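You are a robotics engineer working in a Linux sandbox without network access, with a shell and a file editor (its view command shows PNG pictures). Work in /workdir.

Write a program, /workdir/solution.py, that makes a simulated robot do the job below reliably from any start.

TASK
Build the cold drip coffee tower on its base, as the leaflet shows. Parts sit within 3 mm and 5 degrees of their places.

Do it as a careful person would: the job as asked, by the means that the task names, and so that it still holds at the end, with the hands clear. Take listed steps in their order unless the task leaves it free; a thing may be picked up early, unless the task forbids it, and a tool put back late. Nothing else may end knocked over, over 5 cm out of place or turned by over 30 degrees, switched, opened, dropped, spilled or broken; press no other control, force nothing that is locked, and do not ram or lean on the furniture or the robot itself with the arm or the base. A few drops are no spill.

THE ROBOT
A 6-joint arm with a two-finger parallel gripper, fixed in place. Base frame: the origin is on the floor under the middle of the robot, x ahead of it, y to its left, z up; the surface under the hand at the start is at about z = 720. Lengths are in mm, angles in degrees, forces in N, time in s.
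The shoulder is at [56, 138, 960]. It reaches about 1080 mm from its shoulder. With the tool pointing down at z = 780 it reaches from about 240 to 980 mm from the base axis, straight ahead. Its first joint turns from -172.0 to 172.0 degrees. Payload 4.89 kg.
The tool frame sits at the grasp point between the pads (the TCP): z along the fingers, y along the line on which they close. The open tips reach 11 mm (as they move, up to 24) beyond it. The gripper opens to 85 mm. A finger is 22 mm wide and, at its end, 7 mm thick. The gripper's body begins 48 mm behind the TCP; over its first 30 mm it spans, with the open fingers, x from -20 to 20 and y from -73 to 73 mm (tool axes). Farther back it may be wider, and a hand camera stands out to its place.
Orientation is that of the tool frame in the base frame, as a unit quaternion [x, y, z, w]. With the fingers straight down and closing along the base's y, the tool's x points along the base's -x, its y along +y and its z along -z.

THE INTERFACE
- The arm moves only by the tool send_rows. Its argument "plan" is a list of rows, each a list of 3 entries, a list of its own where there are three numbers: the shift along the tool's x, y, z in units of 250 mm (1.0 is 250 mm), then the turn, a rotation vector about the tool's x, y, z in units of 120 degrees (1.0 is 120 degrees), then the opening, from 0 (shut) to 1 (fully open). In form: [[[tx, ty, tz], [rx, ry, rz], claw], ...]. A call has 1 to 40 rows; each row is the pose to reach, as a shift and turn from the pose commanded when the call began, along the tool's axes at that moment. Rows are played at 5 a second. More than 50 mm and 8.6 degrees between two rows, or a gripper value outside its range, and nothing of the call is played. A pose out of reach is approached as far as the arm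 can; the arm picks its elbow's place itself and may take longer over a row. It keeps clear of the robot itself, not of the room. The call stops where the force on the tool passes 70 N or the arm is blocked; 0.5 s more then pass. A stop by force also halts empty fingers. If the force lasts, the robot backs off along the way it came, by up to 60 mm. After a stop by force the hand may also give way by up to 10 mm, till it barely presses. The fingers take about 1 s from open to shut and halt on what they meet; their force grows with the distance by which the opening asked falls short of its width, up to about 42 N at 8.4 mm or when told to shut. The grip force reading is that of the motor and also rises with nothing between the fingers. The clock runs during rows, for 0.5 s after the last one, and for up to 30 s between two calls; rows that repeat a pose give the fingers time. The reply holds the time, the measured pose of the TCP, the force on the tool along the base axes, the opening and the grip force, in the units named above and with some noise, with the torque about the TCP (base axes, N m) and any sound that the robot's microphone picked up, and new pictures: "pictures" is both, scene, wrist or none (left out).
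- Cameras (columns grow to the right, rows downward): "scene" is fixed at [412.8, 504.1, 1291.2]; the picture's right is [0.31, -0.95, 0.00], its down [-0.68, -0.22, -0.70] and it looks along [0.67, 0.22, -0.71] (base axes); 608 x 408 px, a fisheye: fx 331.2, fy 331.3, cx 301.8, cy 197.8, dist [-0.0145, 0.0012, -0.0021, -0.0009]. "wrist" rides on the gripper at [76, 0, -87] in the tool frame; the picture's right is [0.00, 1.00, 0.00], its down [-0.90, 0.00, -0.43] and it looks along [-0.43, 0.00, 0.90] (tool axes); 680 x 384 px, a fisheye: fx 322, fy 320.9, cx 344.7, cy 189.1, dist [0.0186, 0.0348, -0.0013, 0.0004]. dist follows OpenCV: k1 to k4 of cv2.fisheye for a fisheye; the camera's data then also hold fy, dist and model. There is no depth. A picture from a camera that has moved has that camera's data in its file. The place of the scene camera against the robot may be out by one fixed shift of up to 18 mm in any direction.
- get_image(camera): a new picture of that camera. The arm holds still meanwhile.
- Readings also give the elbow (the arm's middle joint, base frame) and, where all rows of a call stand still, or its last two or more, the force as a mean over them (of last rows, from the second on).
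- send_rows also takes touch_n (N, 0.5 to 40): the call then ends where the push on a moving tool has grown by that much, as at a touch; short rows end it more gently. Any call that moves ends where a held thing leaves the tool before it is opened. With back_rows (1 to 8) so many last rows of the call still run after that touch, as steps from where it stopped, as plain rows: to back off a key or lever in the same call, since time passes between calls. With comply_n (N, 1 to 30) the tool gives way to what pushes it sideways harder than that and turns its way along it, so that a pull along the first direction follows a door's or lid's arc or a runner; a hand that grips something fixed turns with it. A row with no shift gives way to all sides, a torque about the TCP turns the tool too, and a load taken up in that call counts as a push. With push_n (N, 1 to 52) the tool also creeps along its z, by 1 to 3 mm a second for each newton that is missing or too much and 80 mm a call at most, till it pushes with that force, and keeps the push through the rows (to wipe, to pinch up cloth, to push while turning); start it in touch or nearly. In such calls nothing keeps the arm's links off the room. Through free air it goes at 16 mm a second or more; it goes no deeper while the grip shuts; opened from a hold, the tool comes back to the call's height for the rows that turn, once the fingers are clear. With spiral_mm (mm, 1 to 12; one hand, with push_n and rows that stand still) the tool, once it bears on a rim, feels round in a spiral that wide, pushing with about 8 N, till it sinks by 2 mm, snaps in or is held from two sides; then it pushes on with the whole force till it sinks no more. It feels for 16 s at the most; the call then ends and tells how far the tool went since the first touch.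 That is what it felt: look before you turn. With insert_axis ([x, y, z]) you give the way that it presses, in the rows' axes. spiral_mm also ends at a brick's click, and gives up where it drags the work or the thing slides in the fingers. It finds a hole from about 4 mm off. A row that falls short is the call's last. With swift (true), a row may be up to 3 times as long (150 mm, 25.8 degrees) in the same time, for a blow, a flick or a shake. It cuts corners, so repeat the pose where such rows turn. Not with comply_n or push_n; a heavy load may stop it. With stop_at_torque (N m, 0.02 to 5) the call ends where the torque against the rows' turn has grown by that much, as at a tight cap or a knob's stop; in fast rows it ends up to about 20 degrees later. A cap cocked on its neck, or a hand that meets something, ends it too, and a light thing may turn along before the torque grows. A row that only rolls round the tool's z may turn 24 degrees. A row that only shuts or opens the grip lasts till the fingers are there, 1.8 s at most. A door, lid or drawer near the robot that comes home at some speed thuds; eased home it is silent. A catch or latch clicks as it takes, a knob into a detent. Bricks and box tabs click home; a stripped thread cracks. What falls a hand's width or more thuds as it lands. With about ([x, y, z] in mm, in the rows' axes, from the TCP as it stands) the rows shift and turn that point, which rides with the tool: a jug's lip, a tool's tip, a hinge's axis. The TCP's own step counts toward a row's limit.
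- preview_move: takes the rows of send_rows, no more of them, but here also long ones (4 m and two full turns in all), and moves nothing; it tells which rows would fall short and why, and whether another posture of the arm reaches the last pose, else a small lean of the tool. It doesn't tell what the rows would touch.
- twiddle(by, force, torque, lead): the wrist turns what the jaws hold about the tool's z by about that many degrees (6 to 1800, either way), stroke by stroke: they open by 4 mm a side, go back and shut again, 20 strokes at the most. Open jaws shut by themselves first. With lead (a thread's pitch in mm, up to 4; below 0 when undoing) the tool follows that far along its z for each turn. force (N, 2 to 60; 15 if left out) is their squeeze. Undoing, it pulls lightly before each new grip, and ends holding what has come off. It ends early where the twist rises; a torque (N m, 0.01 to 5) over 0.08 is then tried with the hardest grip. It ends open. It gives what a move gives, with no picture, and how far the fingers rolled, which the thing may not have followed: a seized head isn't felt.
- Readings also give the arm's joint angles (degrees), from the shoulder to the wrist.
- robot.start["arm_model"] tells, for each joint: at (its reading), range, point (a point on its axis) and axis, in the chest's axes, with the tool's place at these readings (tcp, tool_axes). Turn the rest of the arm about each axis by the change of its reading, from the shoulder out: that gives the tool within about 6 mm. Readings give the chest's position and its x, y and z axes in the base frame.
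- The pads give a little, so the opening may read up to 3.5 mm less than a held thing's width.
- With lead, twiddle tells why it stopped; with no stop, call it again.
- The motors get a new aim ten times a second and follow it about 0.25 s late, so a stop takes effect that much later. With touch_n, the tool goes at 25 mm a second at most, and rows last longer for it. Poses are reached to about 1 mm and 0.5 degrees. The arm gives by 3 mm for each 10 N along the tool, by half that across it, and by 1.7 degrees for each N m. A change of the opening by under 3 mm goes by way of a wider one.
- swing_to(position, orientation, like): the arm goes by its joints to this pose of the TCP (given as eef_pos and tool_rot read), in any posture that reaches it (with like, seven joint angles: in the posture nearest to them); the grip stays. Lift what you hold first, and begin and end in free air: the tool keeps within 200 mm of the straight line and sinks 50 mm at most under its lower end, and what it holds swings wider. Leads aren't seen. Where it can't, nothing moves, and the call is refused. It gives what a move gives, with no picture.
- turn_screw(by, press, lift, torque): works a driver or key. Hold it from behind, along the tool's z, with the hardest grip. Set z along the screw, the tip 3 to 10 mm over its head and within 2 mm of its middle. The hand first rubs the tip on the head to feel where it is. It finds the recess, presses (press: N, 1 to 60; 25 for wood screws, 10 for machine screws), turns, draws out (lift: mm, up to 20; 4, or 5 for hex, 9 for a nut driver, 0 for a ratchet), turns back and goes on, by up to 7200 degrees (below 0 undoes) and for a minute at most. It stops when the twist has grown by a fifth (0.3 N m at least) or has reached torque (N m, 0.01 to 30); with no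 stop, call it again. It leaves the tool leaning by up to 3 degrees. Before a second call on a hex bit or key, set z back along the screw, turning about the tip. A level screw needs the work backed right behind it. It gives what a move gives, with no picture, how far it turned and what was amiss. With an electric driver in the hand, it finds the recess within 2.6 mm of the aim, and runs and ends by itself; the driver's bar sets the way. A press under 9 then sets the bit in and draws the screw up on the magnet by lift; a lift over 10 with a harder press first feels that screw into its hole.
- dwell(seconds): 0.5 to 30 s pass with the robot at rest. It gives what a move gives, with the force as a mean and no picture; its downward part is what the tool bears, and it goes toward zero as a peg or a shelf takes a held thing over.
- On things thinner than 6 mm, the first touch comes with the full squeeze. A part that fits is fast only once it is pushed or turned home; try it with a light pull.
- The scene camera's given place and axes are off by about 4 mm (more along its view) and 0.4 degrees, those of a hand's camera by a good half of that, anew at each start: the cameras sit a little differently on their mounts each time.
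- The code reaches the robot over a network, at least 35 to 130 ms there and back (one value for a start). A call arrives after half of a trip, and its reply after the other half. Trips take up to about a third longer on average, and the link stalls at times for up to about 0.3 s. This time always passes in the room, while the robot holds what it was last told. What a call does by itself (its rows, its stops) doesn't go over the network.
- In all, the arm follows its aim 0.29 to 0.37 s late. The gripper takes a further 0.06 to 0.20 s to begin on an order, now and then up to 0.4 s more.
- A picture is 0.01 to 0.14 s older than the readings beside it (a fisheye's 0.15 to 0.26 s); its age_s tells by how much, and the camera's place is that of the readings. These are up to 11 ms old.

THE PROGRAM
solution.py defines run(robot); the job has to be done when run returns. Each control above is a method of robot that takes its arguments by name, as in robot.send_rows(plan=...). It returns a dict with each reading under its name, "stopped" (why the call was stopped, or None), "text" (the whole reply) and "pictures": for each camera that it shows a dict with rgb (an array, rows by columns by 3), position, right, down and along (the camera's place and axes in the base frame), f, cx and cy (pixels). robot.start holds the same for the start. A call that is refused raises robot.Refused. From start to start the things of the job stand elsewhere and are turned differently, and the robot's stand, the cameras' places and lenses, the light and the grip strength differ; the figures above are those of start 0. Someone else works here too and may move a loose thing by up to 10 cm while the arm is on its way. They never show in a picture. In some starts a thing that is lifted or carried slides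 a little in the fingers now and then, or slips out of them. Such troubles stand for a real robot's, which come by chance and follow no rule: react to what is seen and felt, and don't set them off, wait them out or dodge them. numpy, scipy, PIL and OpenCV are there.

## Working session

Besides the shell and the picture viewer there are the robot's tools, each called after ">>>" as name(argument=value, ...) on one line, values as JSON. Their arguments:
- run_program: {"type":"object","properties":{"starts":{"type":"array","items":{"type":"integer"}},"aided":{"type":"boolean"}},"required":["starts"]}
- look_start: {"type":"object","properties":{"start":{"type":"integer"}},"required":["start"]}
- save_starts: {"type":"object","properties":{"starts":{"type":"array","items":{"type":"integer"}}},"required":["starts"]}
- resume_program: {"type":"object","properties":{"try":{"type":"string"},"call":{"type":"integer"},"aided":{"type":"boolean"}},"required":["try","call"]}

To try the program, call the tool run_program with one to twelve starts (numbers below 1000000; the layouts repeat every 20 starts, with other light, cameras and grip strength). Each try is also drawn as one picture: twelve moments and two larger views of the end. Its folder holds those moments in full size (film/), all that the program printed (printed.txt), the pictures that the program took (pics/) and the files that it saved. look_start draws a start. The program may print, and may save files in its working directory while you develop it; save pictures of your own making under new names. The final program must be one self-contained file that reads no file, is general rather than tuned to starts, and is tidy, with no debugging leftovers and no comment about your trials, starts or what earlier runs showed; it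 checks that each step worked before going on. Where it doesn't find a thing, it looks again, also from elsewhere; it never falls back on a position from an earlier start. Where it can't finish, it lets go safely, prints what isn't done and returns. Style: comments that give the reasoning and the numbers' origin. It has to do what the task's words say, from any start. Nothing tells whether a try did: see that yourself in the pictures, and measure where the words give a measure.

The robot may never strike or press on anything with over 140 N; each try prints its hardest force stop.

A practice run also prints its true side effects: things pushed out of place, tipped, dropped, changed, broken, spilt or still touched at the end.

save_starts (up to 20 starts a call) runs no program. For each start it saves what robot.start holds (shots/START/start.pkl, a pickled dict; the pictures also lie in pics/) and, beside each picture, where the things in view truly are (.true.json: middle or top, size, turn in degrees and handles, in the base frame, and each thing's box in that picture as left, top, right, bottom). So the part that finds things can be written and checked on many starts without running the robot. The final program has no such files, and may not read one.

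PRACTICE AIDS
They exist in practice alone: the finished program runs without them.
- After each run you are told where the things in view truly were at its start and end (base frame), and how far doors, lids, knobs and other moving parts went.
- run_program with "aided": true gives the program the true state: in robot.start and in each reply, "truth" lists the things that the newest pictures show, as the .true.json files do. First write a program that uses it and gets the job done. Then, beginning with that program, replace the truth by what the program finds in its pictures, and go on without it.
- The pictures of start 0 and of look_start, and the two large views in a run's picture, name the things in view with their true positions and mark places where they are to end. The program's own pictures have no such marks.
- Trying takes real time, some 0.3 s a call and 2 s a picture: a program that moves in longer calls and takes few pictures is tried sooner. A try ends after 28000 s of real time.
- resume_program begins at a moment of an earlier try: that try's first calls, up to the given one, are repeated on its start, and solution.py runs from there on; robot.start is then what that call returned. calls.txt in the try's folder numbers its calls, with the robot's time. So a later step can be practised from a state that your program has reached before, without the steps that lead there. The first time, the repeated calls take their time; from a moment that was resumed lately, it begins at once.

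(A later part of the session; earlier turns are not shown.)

>>> run_program(starts=[124,125,126,127,128,129], aided=true)

```text
start 124: the program ran to its end; ended at 584 s after 287 calls; force stops 0; side effects: none; picture: runs/025_start124/film.png
truly, at the start (base frame, mm): tower base middle [558.0, 256.0, 737.0], turned -36.0 degrees; pale post middle [283.0, 430.0, 786.0], turned -42.0 degrees; pale post middle [356.0, 434.0, 786.0], turned -42.0 degrees; pale post middle [352.0, 508.0, 786.0], turned -42.0 degrees; pale post middle [425.0, 512.0, 786.0], turned -42.0 degrees; holed deck middle [571.0, 458.0, 737.0], turned -46.0 degrees; dark post middle [321.0, 395.0, 786.0], turned -42.0 degrees; dark post middle [317.0, 469.0, 786.0], turned -42.0 degrees; dark post middle [391.0, 473.0, 786.0], turned -42.0 degrees; dark post middle [387.0, 546.0, 786.0], turned -42.0 degrees; holed deck middle [679.0, 346.0, 737.0], turned -46.0 degrees; catch glass middle [421.0, 315.0, 753.0], turned -74.0 degrees; cork ring middle [663.0, 173.0, 727.0], turned -47.0 degrees; coffee chamber middle [587.0, 92.0, 758.0], turned -169.0 degrees; drip spreader middle [449.0, 420.0, 740.0], turned -42.0 degrees; water reservoir middle [772.0, 206.0, 757.0], turned 82.0 degrees
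truly, at the end (base frame, mm): pale post middle [283.0, 430.0, 786.0], turned -42.0 degrees; pale post middle [356.0, 434.0, 786.0], turned -42.0 degrees; pale post middle [352.0, 508.0, 786.0], turned -42.0 degrees; pale post middle [425.0, 512.0, 786.0], turned -42.0 degrees; holed deck middle [571.0, 458.0, 737.0], turned -46.0 degrees; dark post middle [321.0, 395.0, 786.0], turned -42.0 degrees; dark post middle [317.0, 469.0, 786.0], turned -42.0 degrees; dark post middle [391.0, 473.0, 786.0], turned -42.0 degrees; dark post middle [387.0, 546.0, 786.0], turned -42.0 degrees; cork ring middle [19.0, 571.0, 727.0], turned 69.0 degrees; drip spreader middle [449.0, 420.0, 740.0], turned -42.0 degrees; water reservoir middle [772.0, 206.0, 757.0], turned 82.0 degrees; drip valve middle [311.0, 281.0, 729.0], turned 24.0 degrees; screw collar middle [226.0, 601.0, 729.0], turned -45.0 degrees; pump head middle [281.0, 550.0, 732.0], turned -45.0 degrees; screw collar middle [286.0, 661.0, 729.0], turned -45.0 degrees
no flip it slipped out of the fingers
Stopped: the cork ring is nowhere to be seen. Not fitted: cork ring, pale post, pale post, pale post, pale post, lower deck, coffee chamber, drip spreader, dark post, dark post, dark post, dark post, upper deck, reservoir, valve, lid.

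start 125: the program ran to its end; ended at 711 s after 354 calls; force stops 0; side effects: none; picture: runs/025_start125/film.png
truly, at the start (base frame, mm): tower base middle [633.0, 156.0, 737.0], turned -39.0 degrees; pale post middle [400.0, 296.0, 786.0], turned -45.0 degrees; pale post middle [474.0, 296.0, 786.0], turned -45.0 degrees; pale post middle [474.0, 369.0, 786.0], turned -45.0 degrees; pale post middle [547.0, 369.0, 786.0], turned -45.0 degrees; holed deck middle [672.0, 348.0, 737.0], turned -51.0 degrees; dark post middle [437.0, 259.0, 786.0], turned -45.0 degrees; dark post middle [437.0, 332.0, 786.0], turned -45.0 degrees; dark post middle [511.0, 332.0, 786.0], turned -45.0 degrees; dark post middle [511.0, 406.0, 786.0], turned -45.0 degrees; holed deck middle [771.0, 227.0, 737.0], turned -51.0 degrees; catch glass middle [779.0, 43.0, 753.0], turned -97.0 degrees; cork ring middle [593.0, -19.0, 727.0], turned 114.0 degrees; coffee chamber middle [476.0, 193.0, 758.0], turned -42.0 degrees; drip spreader middle [499.0, 115.0, 740.0], turned 60.0 degrees; water reservoir middle [632.0, -112.0, 757.0], turned 113.0 degrees
truly, at the end (base frame, mm): tower base middle [633.0, 156.0, 737.0], turned -39.0 degrees; pale post middle [400.0, 296.0, 786.0], turned -45.0 degrees; pale post middle [474.0, 296.0, 786.0], turned -45.0 degrees; pale post middle [474.0, 369.0, 786.0], turned -45.0 degrees; pale post middle [547.0, 369.0, 786.0], turned -45.0 degrees; holed deck middle [672.0, 348.0, 737.0], turned -51.0 degrees; dark post middle [437.0, 259.0, 786.0], turned -45.0 degrees; dark post middle [437.0, 332.0, 786.0], turned -45.0 degrees; dark post middle [511.0, 332.0, 786.0], turned -45.0 degrees; dark post middle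 [511.0, 406.0, 786.0], turned -45.0 degrees; holed deck middle [771.0, 227.0, 737.0], turned -51.0 degrees; catch glass middle [633.0, 155.0, 767.0], turned -97.0 degrees; cork ring middle [633.0, 156.0, 801.0], turned 147.0 degrees; coffee chamber middle [476.0, 193.0, 758.0], turned -42.0 degrees; drip spreader middle [499.0, 115.0, 740.0], turned 60.0 degrees; water reservoir middle [632.0, -112.0, 757.0], turned 113.0 degrees
cork ring: it slipped out of the fingers; trying again
cork ring: it slipped out of the fingers; trying again
Stopped: drill over. Not fitted: pale post, pale post, pale post, pale post, lower deck, coffee chamber, drip spreader, dark post, dark post, dark post, dark post, upper deck, reservoir, valve, lid.

start 126: the program ran to its end; ended at 586 s after 270 calls; force stops 0; side effects: none; picture: runs/025_start126/film.png
truly, at the start (base frame, mm): tower base middle [442.0, 223.0, 737.0], turned 44.0 degrees; pale post middle [318.0, 508.0, 786.0], turned -59.0 degrees; pale post middle [390.0, 490.0, 786.0], turned -59.0 degrees; pale post middle [408.0, 561.0, 786.0], turned -59.0 degrees; pale post middle [479.0, 543.0, 786.0], turned -59.0 degrees; holed deck middle [652.0, 522.0, 737.0], turned -45.0 degrees; dark post middle [345.0, 463.0, 786.0], turned -59.0 degrees; dark post middle [363.0, 534.0, 786.0], turned -59.0 degrees; dark post middle [434.0, 516.0, 786.0], turned -59.0 degrees; dark post middle [453.0, 587.0, 786.0], turned -59.0 degrees; holed deck middle [762.0, 412.0, 737.0], turned -45.0 degrees; catch glass middle [701.0, 291.0, 753.0], turned 93.0 degrees; cork ring middle [626.0, 191.0, 727.0], turned -17.0 degrees; coffee chamber middle [570.0, 113.0, 758.0], turned 49.0 degrees; drip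 spreader middle [581.0, 722.0, 740.0], turned 145.0 degrees; water reservoir middle [598.0, 351.0, 757.0], turned 0.0 degrees
truly, at the end (base frame, mm): tower base middle [442.0, 223.0, 737.0], turned 44.0 degrees; pale post middle [318.0, 508.0, 786.0], turned -59.0 degrees; pale post middle [390.0, 490.0, 786.0], turned -59.0 degrees; pale post middle [408.0, 561.0, 786.0], turned -59.0 degrees; pale post middle [479.0, 543.0, 786.0], turned -59.0 degrees; holed deck middle [652.0, 522.0, 737.0], turned -45.0 degrees; dark post middle [345.0, 463.0, 786.0], turned -59.0 degrees; dark post middle [363.0, 534.0, 786.0], turned -59.0 degrees; dark post middle [434.0, 516.0, 786.0], turned -59.0 degrees; dark post middle [453.0, 587.0, 786.0], turned -59.0 degrees; holed deck middle [762.0, 412.0, 737.0], turned -45.0 degrees; catch glass middle [442.0, 223.0, 767.0], turned 94.0 degrees; cork ring middle [442.0, 223.0, 801.0], turned 25.0 degrees; coffee chamber middle [570.0, 113.0, 758.0], turned 49.0 degrees; drip spreader middle [581.0, 722.0, 740.0], turned 145.0 degrees; water reservoir middle [598.0, 351.0, 757.0], turned 0.0 degrees
Stopped: drill over. Not fitted: pale post, pale post, pale post, pale post, lower deck, coffee chamber, drip spreader, dark post, dark post, dark post, dark post, upper deck, reservoir, valve, lid.

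start 127: the program ran to its end; ended at 704 s after 351 calls; force stops 0; side effects: none; picture: runs/025_start127/film.png
truly, at the start (base frame, mm): tower base middle [536.0, 287.0, 737.0], turned -41.0 degrees; pale post middle [220.0, 356.0, 786.0], turned -35.0 degrees; pale post middle [292.0, 369.0, 786.0], turned -35.0 degrees; pale post middle [279.0, 441.0, 786.0], turned -35.0 degrees; pale post middle [351.0, 454.0, 786.0], turned -35.0 degrees; holed deck middle [533.0, 489.0, 737.0], turned -44.0 degrees; dark post middle [263.0, 326.0, 786.0], turned -35.0 degrees; dark post middle [249.0, 399.0, 786.0], turned -35.0 degrees; dark post middle [322.0, 412.0, 786.0], turned -35.0 degrees; dark post middle [309.0, 484.0, 786.0], turned -35.0 degrees; holed deck middle [645.0, 380.0, 737.0], turned -44.0 degrees; catch glass middle [701.0, 62.0, 753.0], turned -17.0 degrees; cork ring middle [741.0, 279.0, 727.0], turned -152.0 degrees; coffee chamber middle [463.0, 134.0, 758.0], turned -2.0 degrees; drip spreader middle [338.0, 197.0, 740.0], turned 132.0 degrees; water reservoir middle [634.0, 140.0, 757.0], turned 30.0 degrees
truly, at the end (base frame, mm): tower base middle [536.0, 287.0, 737.0], turned -41.0 degrees; pale post middle [220.0, 356.0, 786.0], turned -35.0 degrees; pale post middle [292.0, 369.0, 786.0], turned -35.0 degrees; pale post middle [279.0, 441.0, 786.0], turned -35.0 degrees; pale post middle [351.0, 454.0, 786.0], turned -35.0 degrees; holed deck middle [533.0, 489.0, 737.0], turned -44.0 degrees; dark post middle [263.0, 326.0, 786.0], turned -35.0 degrees; dark post middle [249.0, 399.0, 786.0], turned -35.0 degrees; dark post middle [322.0, 412.0, 786.0], turned -35.0 degrees; dark post middle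 [309.0, 484.0, 786.0], turned -35.0 degrees; holed deck middle [645.0, 380.0, 737.0], turned -44.0 degrees; catch glass middle [537.0, 289.0, 767.0], turned -1.0 degrees; cork ring middle [537.0, 289.0, 801.0], turned 162.0 degrees; coffee chamber middle [463.0, 134.0, 758.0], turned -2.0 degrees; drip spreader middle [338.0, 197.0, 740.0], turned 132.0 degrees; water reservoir middle [634.0, 140.0, 757.0], turned 30.0 degrees
cork ring: it does not go in; trying again
cork ring: the fingers did not close on it; trying again
Stopped: drill over. Not fitted: pale post, pale post, pale post, pale post, lower deck, coffee chamber, drip spreader, dark post, dark post, dark post, dark post, upper deck, reservoir, valve, lid.

start 128: the program ran to its end; ended at 233 s after 114 calls; force stops 0; side effects: none; picture: runs/025_start128/film.png
truly, at the start (base frame, mm): tower base middle [420.0, 309.0, 737.0], turned -51.0 degrees; pale post middle [227.0, 390.0, 786.0], turned -29.0 degrees; pale post middle [298.0, 410.0, 786.0], turned -29.0 degrees; pale post middle [278.0, 481.0, 786.0], turned -29.0 degrees; pale post middle [349.0, 501.0, 786.0], turned -29.0 degrees; holed deck middle [511.0, 451.0, 737.0], turned -45.0 degrees; dark post middle [272.0, 365.0, 786.0], turned -29.0 degrees; dark post middle [252.0, 436.0, 786.0], turned -29.0 degrees; dark post middle [323.0, 455.0, 786.0], turned -29.0 degrees; dark post middle [303.0, 526.0, 786.0], turned -29.0 degrees; holed deck middle [621.0, 341.0, 737.0], turned -45.0 degrees; catch glass middle [530.0, 215.0, 753.0], turned 77.0 degrees; cork ring middle [651.0, 168.0, 727.0], turned -98.0 degrees; coffee chamber middle [319.0, 146.0, 758.0], turned 116.0 degrees; drip spreader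 middle [253.0, 263.0, 740.0], turned 147.0 degrees; water reservoir middle [490.0, 102.0, 757.0], turned -120.0 degrees
truly, at the end (base frame, mm): tower base middle [420.0, 309.0, 737.0], turned -51.0 degrees; pale post middle [227.0, 390.0, 786.0], turned -29.0 degrees; pale post middle [298.0, 410.0, 786.0], turned -29.0 degrees; pale post middle [278.0, 481.0, 786.0], turned -29.0 degrees; pale post middle [349.0, 501.0, 786.0], turned -29.0 degrees; holed deck middle [511.0, 451.0, 737.0], turned -45.0 degrees; dark post middle [272.0, 365.0, 786.0], turned -29.0 degrees; dark post middle [252.0, 436.0, 786.0], turned -29.0 degrees; dark post middle [323.0, 455.0, 786.0], turned -29.0 degrees; dark post middle [303.0, 526.0, 786.0], turned -29.0 degrees; holed deck middle [621.0, 341.0, 737.0], turned -45.0 degrees; catch glass middle [419.0, 310.0, 767.0], turned 92.0 degrees; cork ring middle [58.0, 322.0, 727.0], turned -15.0 degrees; coffee chamber middle [319.0, 146.0, 758.0], turned 116.0 degrees; drip spreader middle [253.0, 263.0, 740.0], turned 147.0 degrees; water reservoir middle [490.0, 102.0, 757.0], turned -120.0 degrees
Stopped: the arm has no free way. Not fitted: cork ring, pale post, pale post, pale post, pale post, lower deck, coffee chamber, drip spreader, dark post, dark post, dark post, dark post, upper deck, reservoir, valve, lid.

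start 129: the program ran to its end; ended at 579 s after 278 calls; force stops 0; side effects: none; picture: runs/025_start129/film.png
truly, at the start (base frame, mm): tower base middle [577.0, 294.0, 737.0], turned 43.0 degrees; pale post middle [339.0, 460.0, 786.0], turned -42.0 degrees; pale post middle [412.0, 464.0, 786.0], turned -42.0 degrees; pale post middle [408.0, 537.0, 786.0], turned -42.0 degrees; pale post middle [482.0, 541.0, 786.0], turned -42.0 degrees; holed deck middle [617.0, 486.0, 737.0], turned -45.0 degrees; dark post middle [377.0, 425.0, 786.0], turned -42.0 degrees; dark post middle [373.0, 499.0, 786.0], turned -42.0 degrees; dark post middle [447.0, 502.0, 786.0], turned -42.0 degrees; dark post middle [443.0, 576.0, 786.0], turned -42.0 degrees; holed deck middle [727.0, 376.0, 737.0], turned -45.0 degrees; catch glass middle [595.0, 47.0, 753.0], turned -17.0 degrees; cork ring middle [710.0, 113.0, 727.0], turned -25.0 degrees; coffee chamber middle [411.0, 212.0, 758.0], turned 87.0 degrees; drip spreader middle [423.0, 362.0, 740.0], turned 170.0 degrees; water reservoir middle [683.0, 218.0, 757.0], turned 53.0 degrees
truly, at the end (base frame, mm): tower base middle [577.0, 294.0, 737.0], turned 43.0 degrees; pale post middle [339.0, 460.0, 786.0], turned -42.0 degrees; pale post middle [412.0, 464.0, 786.0], turned -42.0 degrees; pale post middle [408.0, 537.0, 786.0], turned -42.0 degrees; pale post middle [482.0, 541.0, 786.0], turned -42.0 degrees; holed deck middle [617.0, 486.0, 737.0], turned -45.0 degrees; dark post middle [377.0, 425.0, 786.0], turned -42.0 degrees; dark post middle [373.0, 499.0, 786.0], turned -42.0 degrees; dark post middle [447.0, 502.0, 786.0], turned -42.0 degrees; dark post middle [443.0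, 576.0, 786.0], turned -42.0 degrees; holed deck middle [727.0, 376.0, 737.0], turned -45.0 degrees; catch glass middle [577.0, 294.0, 767.0], turned 10.0 degrees; cork ring middle [577.0, 295.0, 801.0], turned -34.0 degrees; coffee chamber middle [411.0, 212.0, 758.0], turned 87.0 degrees; drip spreader middle [423.0, 362.0, 740.0], turned 170.0 degrees; water reservoir middle [683.0, 218.0, 757.0], turned 53.0 degrees
Stopped: drill over. Not fitted: pale post, pale post, pale post, pale post, lower deck, coffee chamber, drip spreader, dark post, dark post, dark post, dark post, upper deck, reservoir, valve, lid.
```

```bash
cd /workdir && for s in 124 125 126 127 128 129; do echo == $s; sed -n '/STEP 1 /,$p' runs/025_start$s/log.txt | grep -E "FLIPPED|PRINT|\] take|\] grip|\] spot|\] put|\] hold|STOP|PREVIEW|SOUND" | sed -E 's/ miss.*//; s/ open.*room/ room/' | cut -c1-140 | awk -v s=$s '(s==125||s==127||s==124||s==128)||/FLIP|grip|spot/'; done
```

```text
== 124
[93 v26] spot cork ring 0.87 [663.6 173.4 720. ] tilt 0.00 ERR [0.6 0.4 0.4] tilt 0
[93 v26] take fake [663.6 173.4 741.6] yaw,pitch [120. -45.] room 7.12
[102 v28] grip 58.10 35.20
[103 v28] put 20.38 [75. 70.]
[105 v28] STOP stopped in row 32: the held thing left the tool; the commanded pose is now the measured one
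[105 v28] SOUND ['heard: thud']
[105 v28] PRINT no flip it slipped out of the fingers
[124 v34] spot cork ring 0.33 [248.5 475.7 734.7] tilt 180.00 ERR [229.5 -95.3   0.4] tilt 0
[134 v37] spot cork ring 0.33 [290.2 516.6 734.7] tilt 180.00 ERR [271.2 -54.4   0.4] tilt 0
[166 v47] spot cork ring 0.26 [ 577.1 -207.4  734.7] tilt 180.00 ERR [ 558.1 -778.4    0.4] tilt 0
[175 v50] spot cork ring 0.30 [284.  672.6 734.7] tilt 180.00 ERR [265.  101.6   0.4] tilt 0
[185 v53] spot cork ring 0.27 [871.1  -5.9 734.7] tilt 180.00 ERR [ 852.1 -576.9    0.4] tilt 0
[217 v63] spot cork ring 0.32 [219.3 613.5 734.7] tilt 180.00 ERR [200.3  42.5   0.4] tilt 0
[227 v66] spot cork ring 0.23 [159.2 537.3 734.7] tilt 180.00 ERR [140.2 -33.7   0.4] tilt 0
[237 v69] spot cork ring 0.25 [837.8  29.4 734.7] tilt 180.00 ERR [ 818.8 -541.6    0.4] tilt 0
[267 v79] spot cork ring 0.35 [ 657.9 -168.   734.7] tilt 180.00 ERR [ 638.9 -739.     0.4] tilt 0
[277 v82] spot cork ring 0.15 [593.1 109.6 734.7] tilt 180.00 ERR [ 574.1 -461.4    0.4] tilt 0
[286 v85] spot cork ring 0.34 [218.2 613.5 734.7] tilt 180.00 ERR [199.2  42.5   0.4] tilt 0
[286 v85] PRINT Stopped: the cork ring is nowhere to be seen. Not fitted: cork ring, pale post, pale post, pale post, pale post, lower deck,
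== 125
[94 v26] spot cork ring 0.84 [593.  -18.4 720. ] tilt 0.00 ERR [0.  0.6 0.4] tilt 0
[94 v26] take fake [593.  -18.4 741.6] yaw,pitch [-15. -45.] room 7.12
[102 v28] grip 58.50 32.40
[103 v28] put 16.11 [60. 70.]
[132 v35] spot cork ring 0.66 [211.6 266.8 734.7] tilt 180.00 ERR [ 0.6 -0.2  0.4] tilt 180
[132 v35] FLIPPED cork ring 180.00 TRUE [211.0, 267.0, 727.0] tilt 180 yaw 117.0
[139 v37] spot lid 0.78 [845.7 117.2 720. ] tilt 0.00 
[139 v37] take fake [845.7 117.2 736.4] yaw,pitch [ 15. -45.] room 6.18
[147 v39] grip 63.50 32.20
[148 v39] put 15.60 [-15.  70.]
[175 v46] spot lid 0.84 [294.1 140.4 747. ] tilt 143.93 
[175 v46] FLIPPED lid 143.93 TRUE 
[175 v46] take lid [294.1 140.4 747. ] yaw,pitch [-22.3  45. ] room 39.70
[183 v48] grip 63.70 32.00
[184 v48] put 39.27 [-75.  -33.9]
[187 v49] hold 0.63 [ 0.1  0.3  0.   0.  -0.8 -0. ] w 63.70 
[211 v55] spot lid 0.69 [296.8 160.6 720. ] tilt 0.00 
[211 v55] take cork ring [211.6 267.1 734.7] yaw,pitch [-30. -45.] room 7.15
[219 v57] grip 58.00 32.20
[220 v57] STOP stopped in row 7: the held thing left the tool; the commanded pose is now the measured one
[220 v57] PRINT cork ring: it slipped out of the fingers; trying again
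[240 v63] spot cork ring 0.67 [211.8 268.2 734.7] tilt 180.00 ERR [0.8 0.2 0.4] tilt 180
[240 v63] take cork ring [211.8 268.2 734.7] yaw,pitch [-30. -45.] room 7.12
[249 v65] grip 58.20 32.20
[250 v65] put 13.47 [60. 70.]
[252 v65] STOP stopped in row 14: the held thing left the tool; the commanded pose is now the measured one
[252 v65] PRINT cork ring: it slipped out of the fingers; trying again
[272 v71] spot cork ring 0.72 [188.1 225.5 734.7] tilt 180.00 ERR [0.1 0.5 0.4] tilt 180
[272 v71] take cork ring [188.1 225.5 734.7] yaw,pitch [-45. -45.] room 7.12
[281 v73] grip 57.80 31.90
[282 v73] put 13.56 [60. 70.]
[285 v74] hold 0.47 [-0.2  0.  -0.  -0.5 -0.8  0. ] w 57.80 ERR [-0.4  0.5 -1. ] tilt 65
[309 v80] spot cork ring 0.89 [209.9 258.2 720. ] tilt 0.00 ERR [0.9 0.2 0.4] tilt 0
[309 v80] take cork ring [209.9 258.2 720. ] yaw,pitch [-75.  -8.] room 49.93
[313 v81] spot cork ring 0.83 [209.7 258.2 720. ] tilt 0.00 ERR [0.7 0.2 0.4] tilt 0
[318 v82] grip 57.90 32.50
[319 v82] put 50.17 [-0. -8.]
[322 v83] hold 0.67 [ 0.1  0.2 -0.1  0.1  0.2  0. ] w 57.90 ERR [-0.2  0.3  0.1] tilt 0
[325 v84] hold 0.68 [ 0.  -0.1 -0.   0.2 -0.4 -0. ] w 57.90 ERR [0.3 0.1 0.1] tilt 0
[335 v84] put 50.39 [ 0.  -7.9]
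[338 v85] hold 0.64 [ 0.1  0.   0.1 -0.1 -0.4 -0. ] w 57.90 ERR [ 0.3 -0.3  0.2] tilt 0
[341 v86] hold 0.72 [-0.  -0.   0.1  0.1 -0.3 -0. ] w 57.90 ERR [0.4 0.5 0.2] tilt 0
[344 v87] hold 0.65 [ 0.  -0.   0.1  0.  -0.2 -0. ] w 57.90 ERR [ 0.7  0.3 -0.5] tilt 1
[353 v89] PRINT Stopped: drill over. Not fitted: pale post, pale post, pale post, pale post, lower deck, coffee chamber, drip spreader, dark
== 126
[93 v26] spot cork ring 0.83 [626.4 190.9 720. ] tilt 0.00 ERR [ 0.4 -0.1  0.4] tilt 0
[101 v28] grip 58.40 34.20
[130 v35] spot cork ring 0.64 [197.7 395.  734.7] tilt 180.00 ERR [0.7 0.  0.4] tilt 180
[130 v35] FLIPPED cork ring 180.00 TRUE [197.0, 395.0, 727.0] tilt 180 yaw -130.0
[137 v37] spot lid 0.74 [801.7 249.8 720. ] tilt 0.00 
[145 v39] grip 63.00 34.00
[173 v46] spot lid 0.84 [668.8 223.6 747. ] tilt 144.02 
[173 v46] FLIPPED lid 144.02 TRUE 
[181 v48] grip 62.70 34.10
[209 v55] spot lid 0.74 [670.8 221.3 720. ] tilt 0.00 
[217 v57] grip 59.00 34.40
[245 v64] spot cork ring 0.88 [199.7 396.2 720. ] tilt 0.00 ERR [0.7 0.2 0.4] tilt 0
[248 v65] spot cork ring 0.83 [199.7 396.4 720. ] tilt 0.00 ERR [0.7 0.4 0.4] tilt 0
[253 v66] grip 57.80 34.20
== 127
[91 v26] spot cork ring 0.85 [741.1 278.7 720. ] tilt 0.00 ERR [ 0.1 -0.3  0.4] tilt 0
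[91 v26] take fake [741.1 278.7 741.6] yaw,pitch [ 30. -45.] room 7.12
[99 v28] grip 59.00 44.10
[100 v28] put 12.13 [60. 70.]
[127 v35] spot cork ring 0.57 [ 85.4 351.2 734.7] tilt 180.00 ERR [0.4 0.2 0.4] tilt 180
[127 v35] FLIPPED cork ring 180.00 TRUE [85.0, 351.0, 727.0] tilt 180 yaw 62.0
[134 v37] spot lid 0.79 [557.   21.2 720. ] tilt 0.00 
[134 v37] take fake [557.   21.2 736.4] yaw,pitch [-15. -45.] room 6.18
[142 v39] grip 63.90 44.30
[143 v39] put 21.42 [-45.  70.]
[171 v46] spot lid 0.71 [214.3 214.7 747.3] tilt 143.21 
[171 v46] FLIPPED lid 143.21 TRUE 
[171 v46] take lid [214.3 214.7 747.3] yaw,pitch [134.5  45. ] room 29.68
[179 v48] grip 63.60 43.80
[180 v48] put 29.62 [-45.  -33.2]
[184 v49] hold 0.62 [-0.3  0.1  0.1 -0.1 -0.5  0. ] w 63.60 
[208 v55] spot lid 0.68 [172.7 249.5 720. ] tilt 0.00 
[208 v55] take cork ring [ 85.7 351.4 734.7] yaw,pitch [ 15. -45.] room 7.13
[216 v57] grip 58.80 43.90
[217 v57] put 17.31 [75. 70.]
[220 v58] hold 0.55 [  3.8  -0.4 -10.8  -0.2  -3.1   0. ] w 58.80 ERR [2.6 8.2 6.2] tilt 65
[230 v58] PRINT cork ring: it does not go in; trying again
[230 v58] put 13.19 [ 14.4 -41.9]
[233 v59] hold 0.45 [-0.1  0.1  0.   0.1 -0.2  0. ] w 58.80 ERR [-8.2 -2.6  5.4] tilt 177
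[238 v59] take cork ring [ 82.1 338.8 739.7] yaw,pitch [ 15. -45.] room 12.12
[246 v61] grip 0.00 36.20
[248 v61] PRINT cork ring: the fingers did not close on it; trying again
[268 v67] spot cork ring 0.63 [117.4 351.1 734.7] tilt 180.00 ERR [0.4 0.1 0.4] tilt 180
[268 v67] take cork ring [117.4 351.1 734.7] yaw,pitch [ 15. -45.] room 7.12
[276 v69] grip 58.90 43.20
[277 v69] put 16.63 [75. 70.]
[280 v70] hold 0.57 [-0.4 -0.1 -0.3 -0.1 -1.   0. ] w 58.90 ERR [ 0.3  0.6 -0.4] tilt 66
[304 v76] spot cork ring 0.86 [ 83.9 360.6 720. ] tilt 0.00 ERR [-0.1 -0.4  0.4] tilt 0
[304 v76] take cork ring [ 83.9 360.6 720. ] yaw,pitch [60.  0.] room 44.19
[307 v77] spot cork ring 0.84 [ 84.  360.1 720. ] tilt 0.00 ERR [ 0.  -0.9  0.4] tilt 0
[312 v78] grip 58.00 43.60
[313 v78] put 50.63 [15.  0.]
[316 v79] hold 0.74 [ 0.1 -0.1 -0.  -0.4 -0.4 -0. ] w 58.00 ERR [ 0.2 -0.7 -0.2] tilt 0
[319 v80] hold 0.75 [-0.1  0.  -0.1 -0.1  0.6 -0. ] w 58.00 ERR [-0.3  0.2 -0.1] tilt 0
[329 v80] put 50.26 [15.  -0.2]
[332 v81] hold 0.74 [ 0.2 -0.1  0.  -0.3 -0.4 -0. ] w 58.00 ERR [0.3 0.  0.2] tilt 1
[335 v82] hold 0.69 [ 0.   0.1 -0.  -0.1 -0.1  0. ] w 58.00 ERR [-0.2 -0.1  0.2] tilt 1
[338 v83] hold 0.74 [-0.1 -0.  -0.1  0.1  0.4 -0. ] w 58.00 ERR [0.3 0.1 0.3] tilt 1
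[350 v85] PRINT Stopped: drill over. Not fitted: pale post, pale post, pale post, pale post, lower deck, coffee chamber, drip spreader, dark
== 128
[95 v26] spot cork ring 0.79 [650.9 168.3 720. ] tilt 0.00 ERR [-0.1  0.3  0.4] tilt 0
[95 v26] take fake [650.9 168.3 741.6] yaw,pitch [  0. -45.] room 7.12
[103 v28] grip 58.50 23.60
[104 v28] put 15.69 [60. 70.]
[113 v29] PRINT Stopped: the arm has no free way. Not fitted: cork ring, pale post, pale post, pale post, pale post, lower deck, coffee cham
== 129
[99 v26] spot cork ring 0.84 [710.6 113.2 720. ] tilt 0.00 ERR [0.6 0.2 0.4] tilt 0
[107 v28] grip 58.30 21.70
[137 v35] spot cork ring 0.64 [170.4 356.4 734.7] tilt 180.00 ERR [ 0.4 -0.6  0.4] tilt 180
[137 v35] FLIPPED cork ring 180.00 TRUE [170.0, 357.0, 727.0] tilt 180 yaw -87.0
[144 v37] spot lid 0.74 [820.1 263.  720. ] tilt 0.00 
[152 v39] grip 64.00 21.40
[181 v46] spot lid 0.77 [264.8 234.3 746.6] tilt 145.13 
[181 v46] FLIPPED lid 145.13 TRUE 
[189 v48] grip 62.90 22.00
[217 v55] spot lid 0.71 [263.5 249.5 720. ] tilt 0.00 
[225 v57] grip 57.80 21.60
[253 v64] spot cork ring 0.89 [165.3 354.4 720. ] tilt 0.00 ERR [ 0.3 -0.6  0.4] tilt 0
[256 v65] spot cork ring 0.83 [165.2 354.4 720. ] tilt 0.00 ERR [ 0.2 -0.6  0.4] tilt 0
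[261 v66] grip 58.90 21.90
```

```bash
cd /workdir && ls && wc -l src/* && cat build.sh inject.sh && cat src/b_parts.py
```

```text
__pycache__
ba.py
build.sh
det.py
dimfit.py
dims.py
dv.py
ed.py
fake.py
fake2.py
fakev.py
final_a.py
final_b.py
geo.py
inj.py
inject.sh
lg.sh
lib.py
lib0.py
m2.py
maps.py
meas.py
mont.py
o0.txt
o1.txt
p1.py
p10.py
p2.py
p3.py
p4.py
p5.py
p6.py
p7.py
p8.py
p9.py
pics
rep
replay.py
resume.py
runs
shots
sol_old.py
solution.py
src
src_push
src_v1
src_v2
src_v3
src_v4
src_v5
src_v6
src_v7
src_v8
start0
stats.py
t1.py
t10.py
t11.py
t12.py
t13.py
t14.py
t15.py
t16.py
t17.py
t18.py
t19.py
t2.py
t20.py
t21.py
t22.py
t23.py
t24.py
t25.py
t26.py
t27.py
t28.py
t29.py
t3.py
t30.py
t31.py
t32.py
t33.py
t34.py
t35.py
t36.py
t37.py
t38.py
t39.py
t4.py
t40.py
t41.py
t42.py
t43.py
t44.py
t45.py
t46.py
t47.py
t48.py
t49.py
t5.py
t50.py
t51.py
t52.py
t53.py
t54.py
t55.py
t56.py
t57.py
t58.py
t59.py
t6.py
t60.py
t61.py
t62.py
t63.py
t64.py
t65.py
t66.py
t7.py
t8.py
t9.py
tr.py
v
    77 src/a_head.py
   186 src/b_parts.py
   360 src/c_vision.py
   189 src/d_arm.py
   998 src/e_task.py
   146 src/z_dev.py
  1956 total
#!/bin/sh
# dev: with logging; final: DEV lines stripped
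cd /workdir
cat src/[a-y]_*.py | grep -v '# DEV$' > lib.py
if [ "$1" = final ]; then cp lib.py solution.py; else cat src/[a-z]_*.py > solution.py; fi
python3 -m py_compile solution.py
#!/bin/sh
./build.sh; sed -i "s/^#INJECT/INJECT = $1/" solution.py; python3 -m py_compile solution.py


# ---------------------------------------------------------------- shapes

def black(image):
    red, _, blue = cv2.split(image)
    return (red < 1.5 * blue + 5) & (red < 150)  # even in the shade, wood is twice as red as blue


def brassy(image):
    red, _, blue = cv2.split(image)
    return red > 1.5 * blue + 10


def golden(image):
    """A brass pin is at least 0.1 yellower than the wood round it, even in the glare."""
    _, green, blue = cv2.split(image)
    yellow = (green - blue) / (green + 10)
    return np.clip((yellow - cv2.GaussianBlur(yellow, (0, 0), 6)) / 0.1, 0.3, 1)  # 0.3: it may be hidden


class Shape:
    """A thing as the camera and the hand meet it: its edges, and the solids that it fills."""

    def __init__(self, name, clear=False, marks=()):
        self.name, self.clear = name, clear  # clear: of glass, so it hides nothing behind it
        self.marks = marks  # colours at heights on its axis, where the outline alone would mislead
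        self.points, self.tangents = np.zeros((0, 3)), np.zeros((0, 3))
        self.walls = []
        self.solids = np.zeros((0, 7))  # x, y, half length, half width, radius, bottom, top

    def trace(self, points, tangents):
        self.points = np.vstack([self.points, points])
        self.tangents = np.vstack([self.tangents, tangents])
        return self

    def line(self, start, end, count):
        way = np.subtract(end, start)
        return self.trace(start + way * np.linspace(0.06, 0.94, count)[:, None], np.tile(unit(way), (count, 1)))

    def ring(self, radius, z, x=0, y=0):
        count = int(8 + 1.5 * radius)
        a = np.arange(count) * 2 * np.pi / count
        return self.trace(np.c_[x + radius * np.cos(a), y + radius * np.sin(a), np.full(count, z)],
                          np.c_[-np.sin(a), np.cos(a), np.zeros(count)])

    def fill(self, bottom, top, radius=0, half=(0, 0), x=0, y=0):
        self.solids = np.vstack([self.solids, (x, y, *half, radius, bottom, top)])
        return self

    def rod(self, radius, bottom, top, x=0, y=0):
        """An upright cylinder; the sides of its outline depend on where it is seen from."""
        self.walls.append((x, y, radius, bottom, top))
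        return self.fill(bottom, top, radius, x=x, y=y)

    def pin(self, bottom, top, x=0, y=0):
        """A brass pin with a small chamfer."""
        return self.rod(3.9, bottom, top - 1.5, x, y).ring(2.9, top, x, y).fill(top - 1.5, top, 2.9, x=x, y=y)

    def board(self, half, bottom, top):
        corners = np.array([(half[0] * a, half[1] * b, top) for a, b in ((1, 1), (-1, 1), (-1, -1), (1, -1))])
        for start, end in zip(corners, np.roll(corners, -1, 0)):
            self.line(start, end, 16)
        return self.fill(bottom, top, half=half)

    def edges(self, eye):
        """Points on the edges that show from the eye, and their tangents (all in the own frame)."""
        points, tangents = [self.points], [self.tangents]
        for x, y, radius, bottom, top in self.walls:
            towards = eye[:2] - (x, y)
            if np.hypot(*towards) > radius + 0.15 * abs(eye[2] - top):  # else seen end on
                z = np.linspace(bottom, top, int(4 + (top - bottom) / 6))[1:-1]
                for side in (1, -1):
                    a = np.arctan2(*towards[::-1]) + side * np.arccos(radius / np.hypot(*towards))
                    points.append(np.c_[np.tile((x + radius * np.cos(a), y + radius * np.sin(a)), (len(z), 1)), z])
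                    tangents.append(np.tile(UP, (len(z), 1)))
        points, tangents = np.vstack(points), np.vstack(tangents)
        showing = ~self.hides(eye, points, -0.3)
        if self.clear and angle_between(eye - self.middle(), UP) < 60:
            showing |= points[:, 2] >= self.solids[0, 5]  # from above, all of its body shows through
        return points[showing], tangents[showing]

    def girth(self):
        """How far the thing reaches out from its axis."""
        return np.hypot(*self.points[:, :2].T).max()

    def height(self):
        return self.solids[:, 6].max()

    def middle(self):
        return self.height() / 2 * UP

    def hull(self):
        """Points round the top and the bottom of each solid."""
        a = np.arange(12) * np.pi / 6
        spokes = np.c_[np.cos(a), np.sin(a)]
        return np.array([(*((x, y) + radius * s + np.clip(2 * s, -1, 1) * (hx, hy)), z)
                         for x, y, hx, hy, radius, *levels in self.solids for z in levels for s in spokes])

    def beside(self, flat):
        """Signed distance from each solid's footprint; flat is points x solids x 2."""
        d = np.abs(flat - self.solids[:, :2]) - self.solids[:, 2:4]
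        return np.linalg.norm(np.maximum(d, 0), axis=-1) + np.minimum(d.max(-1), 0) - self.solids[:, 4]

    def distance(self, points):
        """Signed distance of points (own frame) from the nearest solid."""
        flat = self.beside(points[:, None, :2])
        tall = np.maximum(self.solids[:, 5] - points[:, 2:], points[:, 2:] - self.solids[:, 6])
        outside = np.hypot(np.maximum(flat, 0), np.maximum(tall, 0))
        return (outside + np.minimum(np.maximum(flat, tall), 0)).min(1)

    def hides(self, eye, points, grow):
        """Which sight lines pass through the solids, these grown by so many mm."""
        start, way = points[:, None], (eye - points)[:, None] + 1e-9
        levels = [(self.solids[:, k] + g - start[..., 2]) / way[..., 2] for k, g in ((5, -grow), (6, grow))]
        first, last = np.clip(np.minimum(*levels), 0, 1), np.clip(np.maximum(*levels), 0, 1)
        nearest = ((self.solids[:, :2] - start[..., :2]) * way[..., :2]).sum(-1) / (way[..., :2] ** 2).sum(-1)
        gap = np.min([self.beside(start[..., :2] + way[..., :2] * t[..., None])
                      for t in (first, np.clip(nearest, first, last), last)], 0)
        return ((gap < grow) & (last > first)).any(1)


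class Thing:
    """A shape and where it is believed to be."""

    def __init__(self, shape, place):
        self.shape, self.pose = shape, place

    def middle(self):
        return apply(self.pose, self.shape.middle())

    def hull(self):
        return apply(self.pose, self.shape.hull())

    def distance(self, points):
        return self.shape.distance(apply(inverse(self.pose), points))

    def hides(self, eye, points):
        local = inverse(self.pose)
        return self.shape.hides(apply(local, eye), apply(local, points), 1.5)


# The kit's sizes, measured in close wrist pictures and by touch.
CORNERS = [(50, 40), (-50, 40), (-50, -40), (50, -40)]  # pins of the base, holes of a deck
BASE_TOP, RECESS_FLOOR, RACK_TOP, RAIL_TOP = 21, 14, 10, 12
RACK_SLOTS = [(x, y) for y in (-105.5, -53.5, -1.5, 50.5) for x in (-26, 26)]
RACK_SOCKET = (0, 104.5)

BASE = Shape('base').board((73.8, 63.85), 0, BASE_TOP).fill(0, 19, half=(75, 65)).ring(29.7, BASE_TOP - 0.3)
DECK = Shape('deck').board((62.5, 52.5), 0, 10).ring(17.4, 10)
for corner in CORNERS:
    BASE.pin(BASE_TOP, 35, *corner)
    DECK.ring(4.65, 10, *corner)
GLASS = (Shape('catch glass', clear=True).rod(28.5, 0, 66)
         .ring(28.4, 65.6).ring(25.9, 66).ring(25.6, 5.3).ring(28.2, 0.3))
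GLASS_FLOOR = Shape('floor of the catch glass').ring(25.6, 5.3)
CORK = Shape('cork ring').rod(29.3, 7, 14.7).fill(0, 7, 25).ring(29.3, 14.7).ring(11, 14.7).ring(29.4, 7)
CHAMBER = (Shape('coffee chamber', clear=True).rod(26, 14, 76).rod(16.4, 0, 13.9).ring(16.2, 0.2)
           .ring(26.1, 75.5).ring(23.35, 76).ring(22.65, 49.2).ring(26, 15))
SPREADER = Shape('drip spreader').fill(0, 3, 21.8).rod(4.8, 3, 39.2).ring(21.8, 3).ring(4.2, 39.2).ring(4.75, 3)
RESERVOIR = (Shape('reservoir', clear=True).rod(31, 12.5, 74).rod(16.4, 0, 12.4).ring(16.2, 0.2)
             .ring(30.8, 74).ring(28.3, 74).ring(28, 17).ring(30.85, 13.7).ring(5.55, 17))
LID = (Shape('lid').fill(0, 6.2, 27.3).fill(6.2, 10.1, 32).rod(9, 10.1, 26.5).fill(26.5, 28.5, 6)
       .ring(21.5, 0).ring(32, 6.2).ring(32, 10.1).ring(8.6, 26.5))
VALVE = (Shape('valve', marks=((black, 68), (brassy, 18)))
         .rod(4.7, 8, 25).rod(9.8, 25, 27.5).rod(2.25, 27.5, 61).rod(7.3, 61, 74)
         .fill(0, 8, 2).ring(9.75, 25).ring(9.6, 27.5).ring(7, 61).ring(7.1, 74))
PALE_POST = Shape('pale post', marks=((golden, 105),)).rod(8.3, 0, 88).ring(8.3, 0).ring(8.3, 88).pin(88, 112)
DARK_POST = Shape('dark post', marks=((golden, 107),)).rod(8.3, 0, 100).ring(8.3, 0).ring(8.3, 100).pin(100, 113)
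SOCKET = Shape('valve socket').rod(13.5, RACK_TOP, 33).ring(13.5, 33).ring(5.8, 33)
RACK = Shape('rack').board((45, 127), 0, RACK_TOP)
FULL_RACK = (Shape('rack of posts').board((45, 127), 0, RACK_TOP)
             .ring(13.5, 33, *RACK_SOCKET).ring(5.8, 33, *RACK_SOCKET))
for slot in RACK_SLOTS:  # pale and dark posts alike, to find the rack by
    FULL_RACK.rod(8.3, RACK_TOP, 104, *slot).ring(8.3, RACK_TOP, *slot).pin(110, 122, *slot).ring(3.9, 120, *slot)
    RACK.fill(RACK_TOP, 24, 4, x=slot[0], y=slot[1])
RAILS = Shape('rails').fill(0, RAIL_TOP, half=(135, 4), y=25).fill(0, RAIL_TOP, half=(135, 4), y=-25)
# Our leaflet, the next kit's to its left, and the window sill in the gap; z runs up the sheets.
LEAFLETS = (Shape('leaflets', clear=True).fill(0, 320, half=(210, 40), y=40)
            .fill(0, 320, half=(215, 40), x=-615, y=40).fill(0, 320, half=(100, 10), x=-305, y=80)
            .line((-210, 0, 1), (210, 0, 1), 14)
            .line((-210, 0, 0), (-210, 0, 280), 11).line((210, 0, 0), (210, 0, 280), 11))
PUMP = (Shape('pump head', marks=((black, 24),))  # of the next kit, which stands beside the rack
        .rod(12.5, 0, 25).ring(12.5, 24).fill(0, 25, half=(13, 3), x=25)
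        .line((13, 3, 21), (35, 3, 21), 8).line((13, -3, 21), (35, -3, 21), 8))
TOWER = Shape('tower').fill(0, 232, half=(62.5, 52.5)).fill(232, 290, 31)  # as it will stand
```

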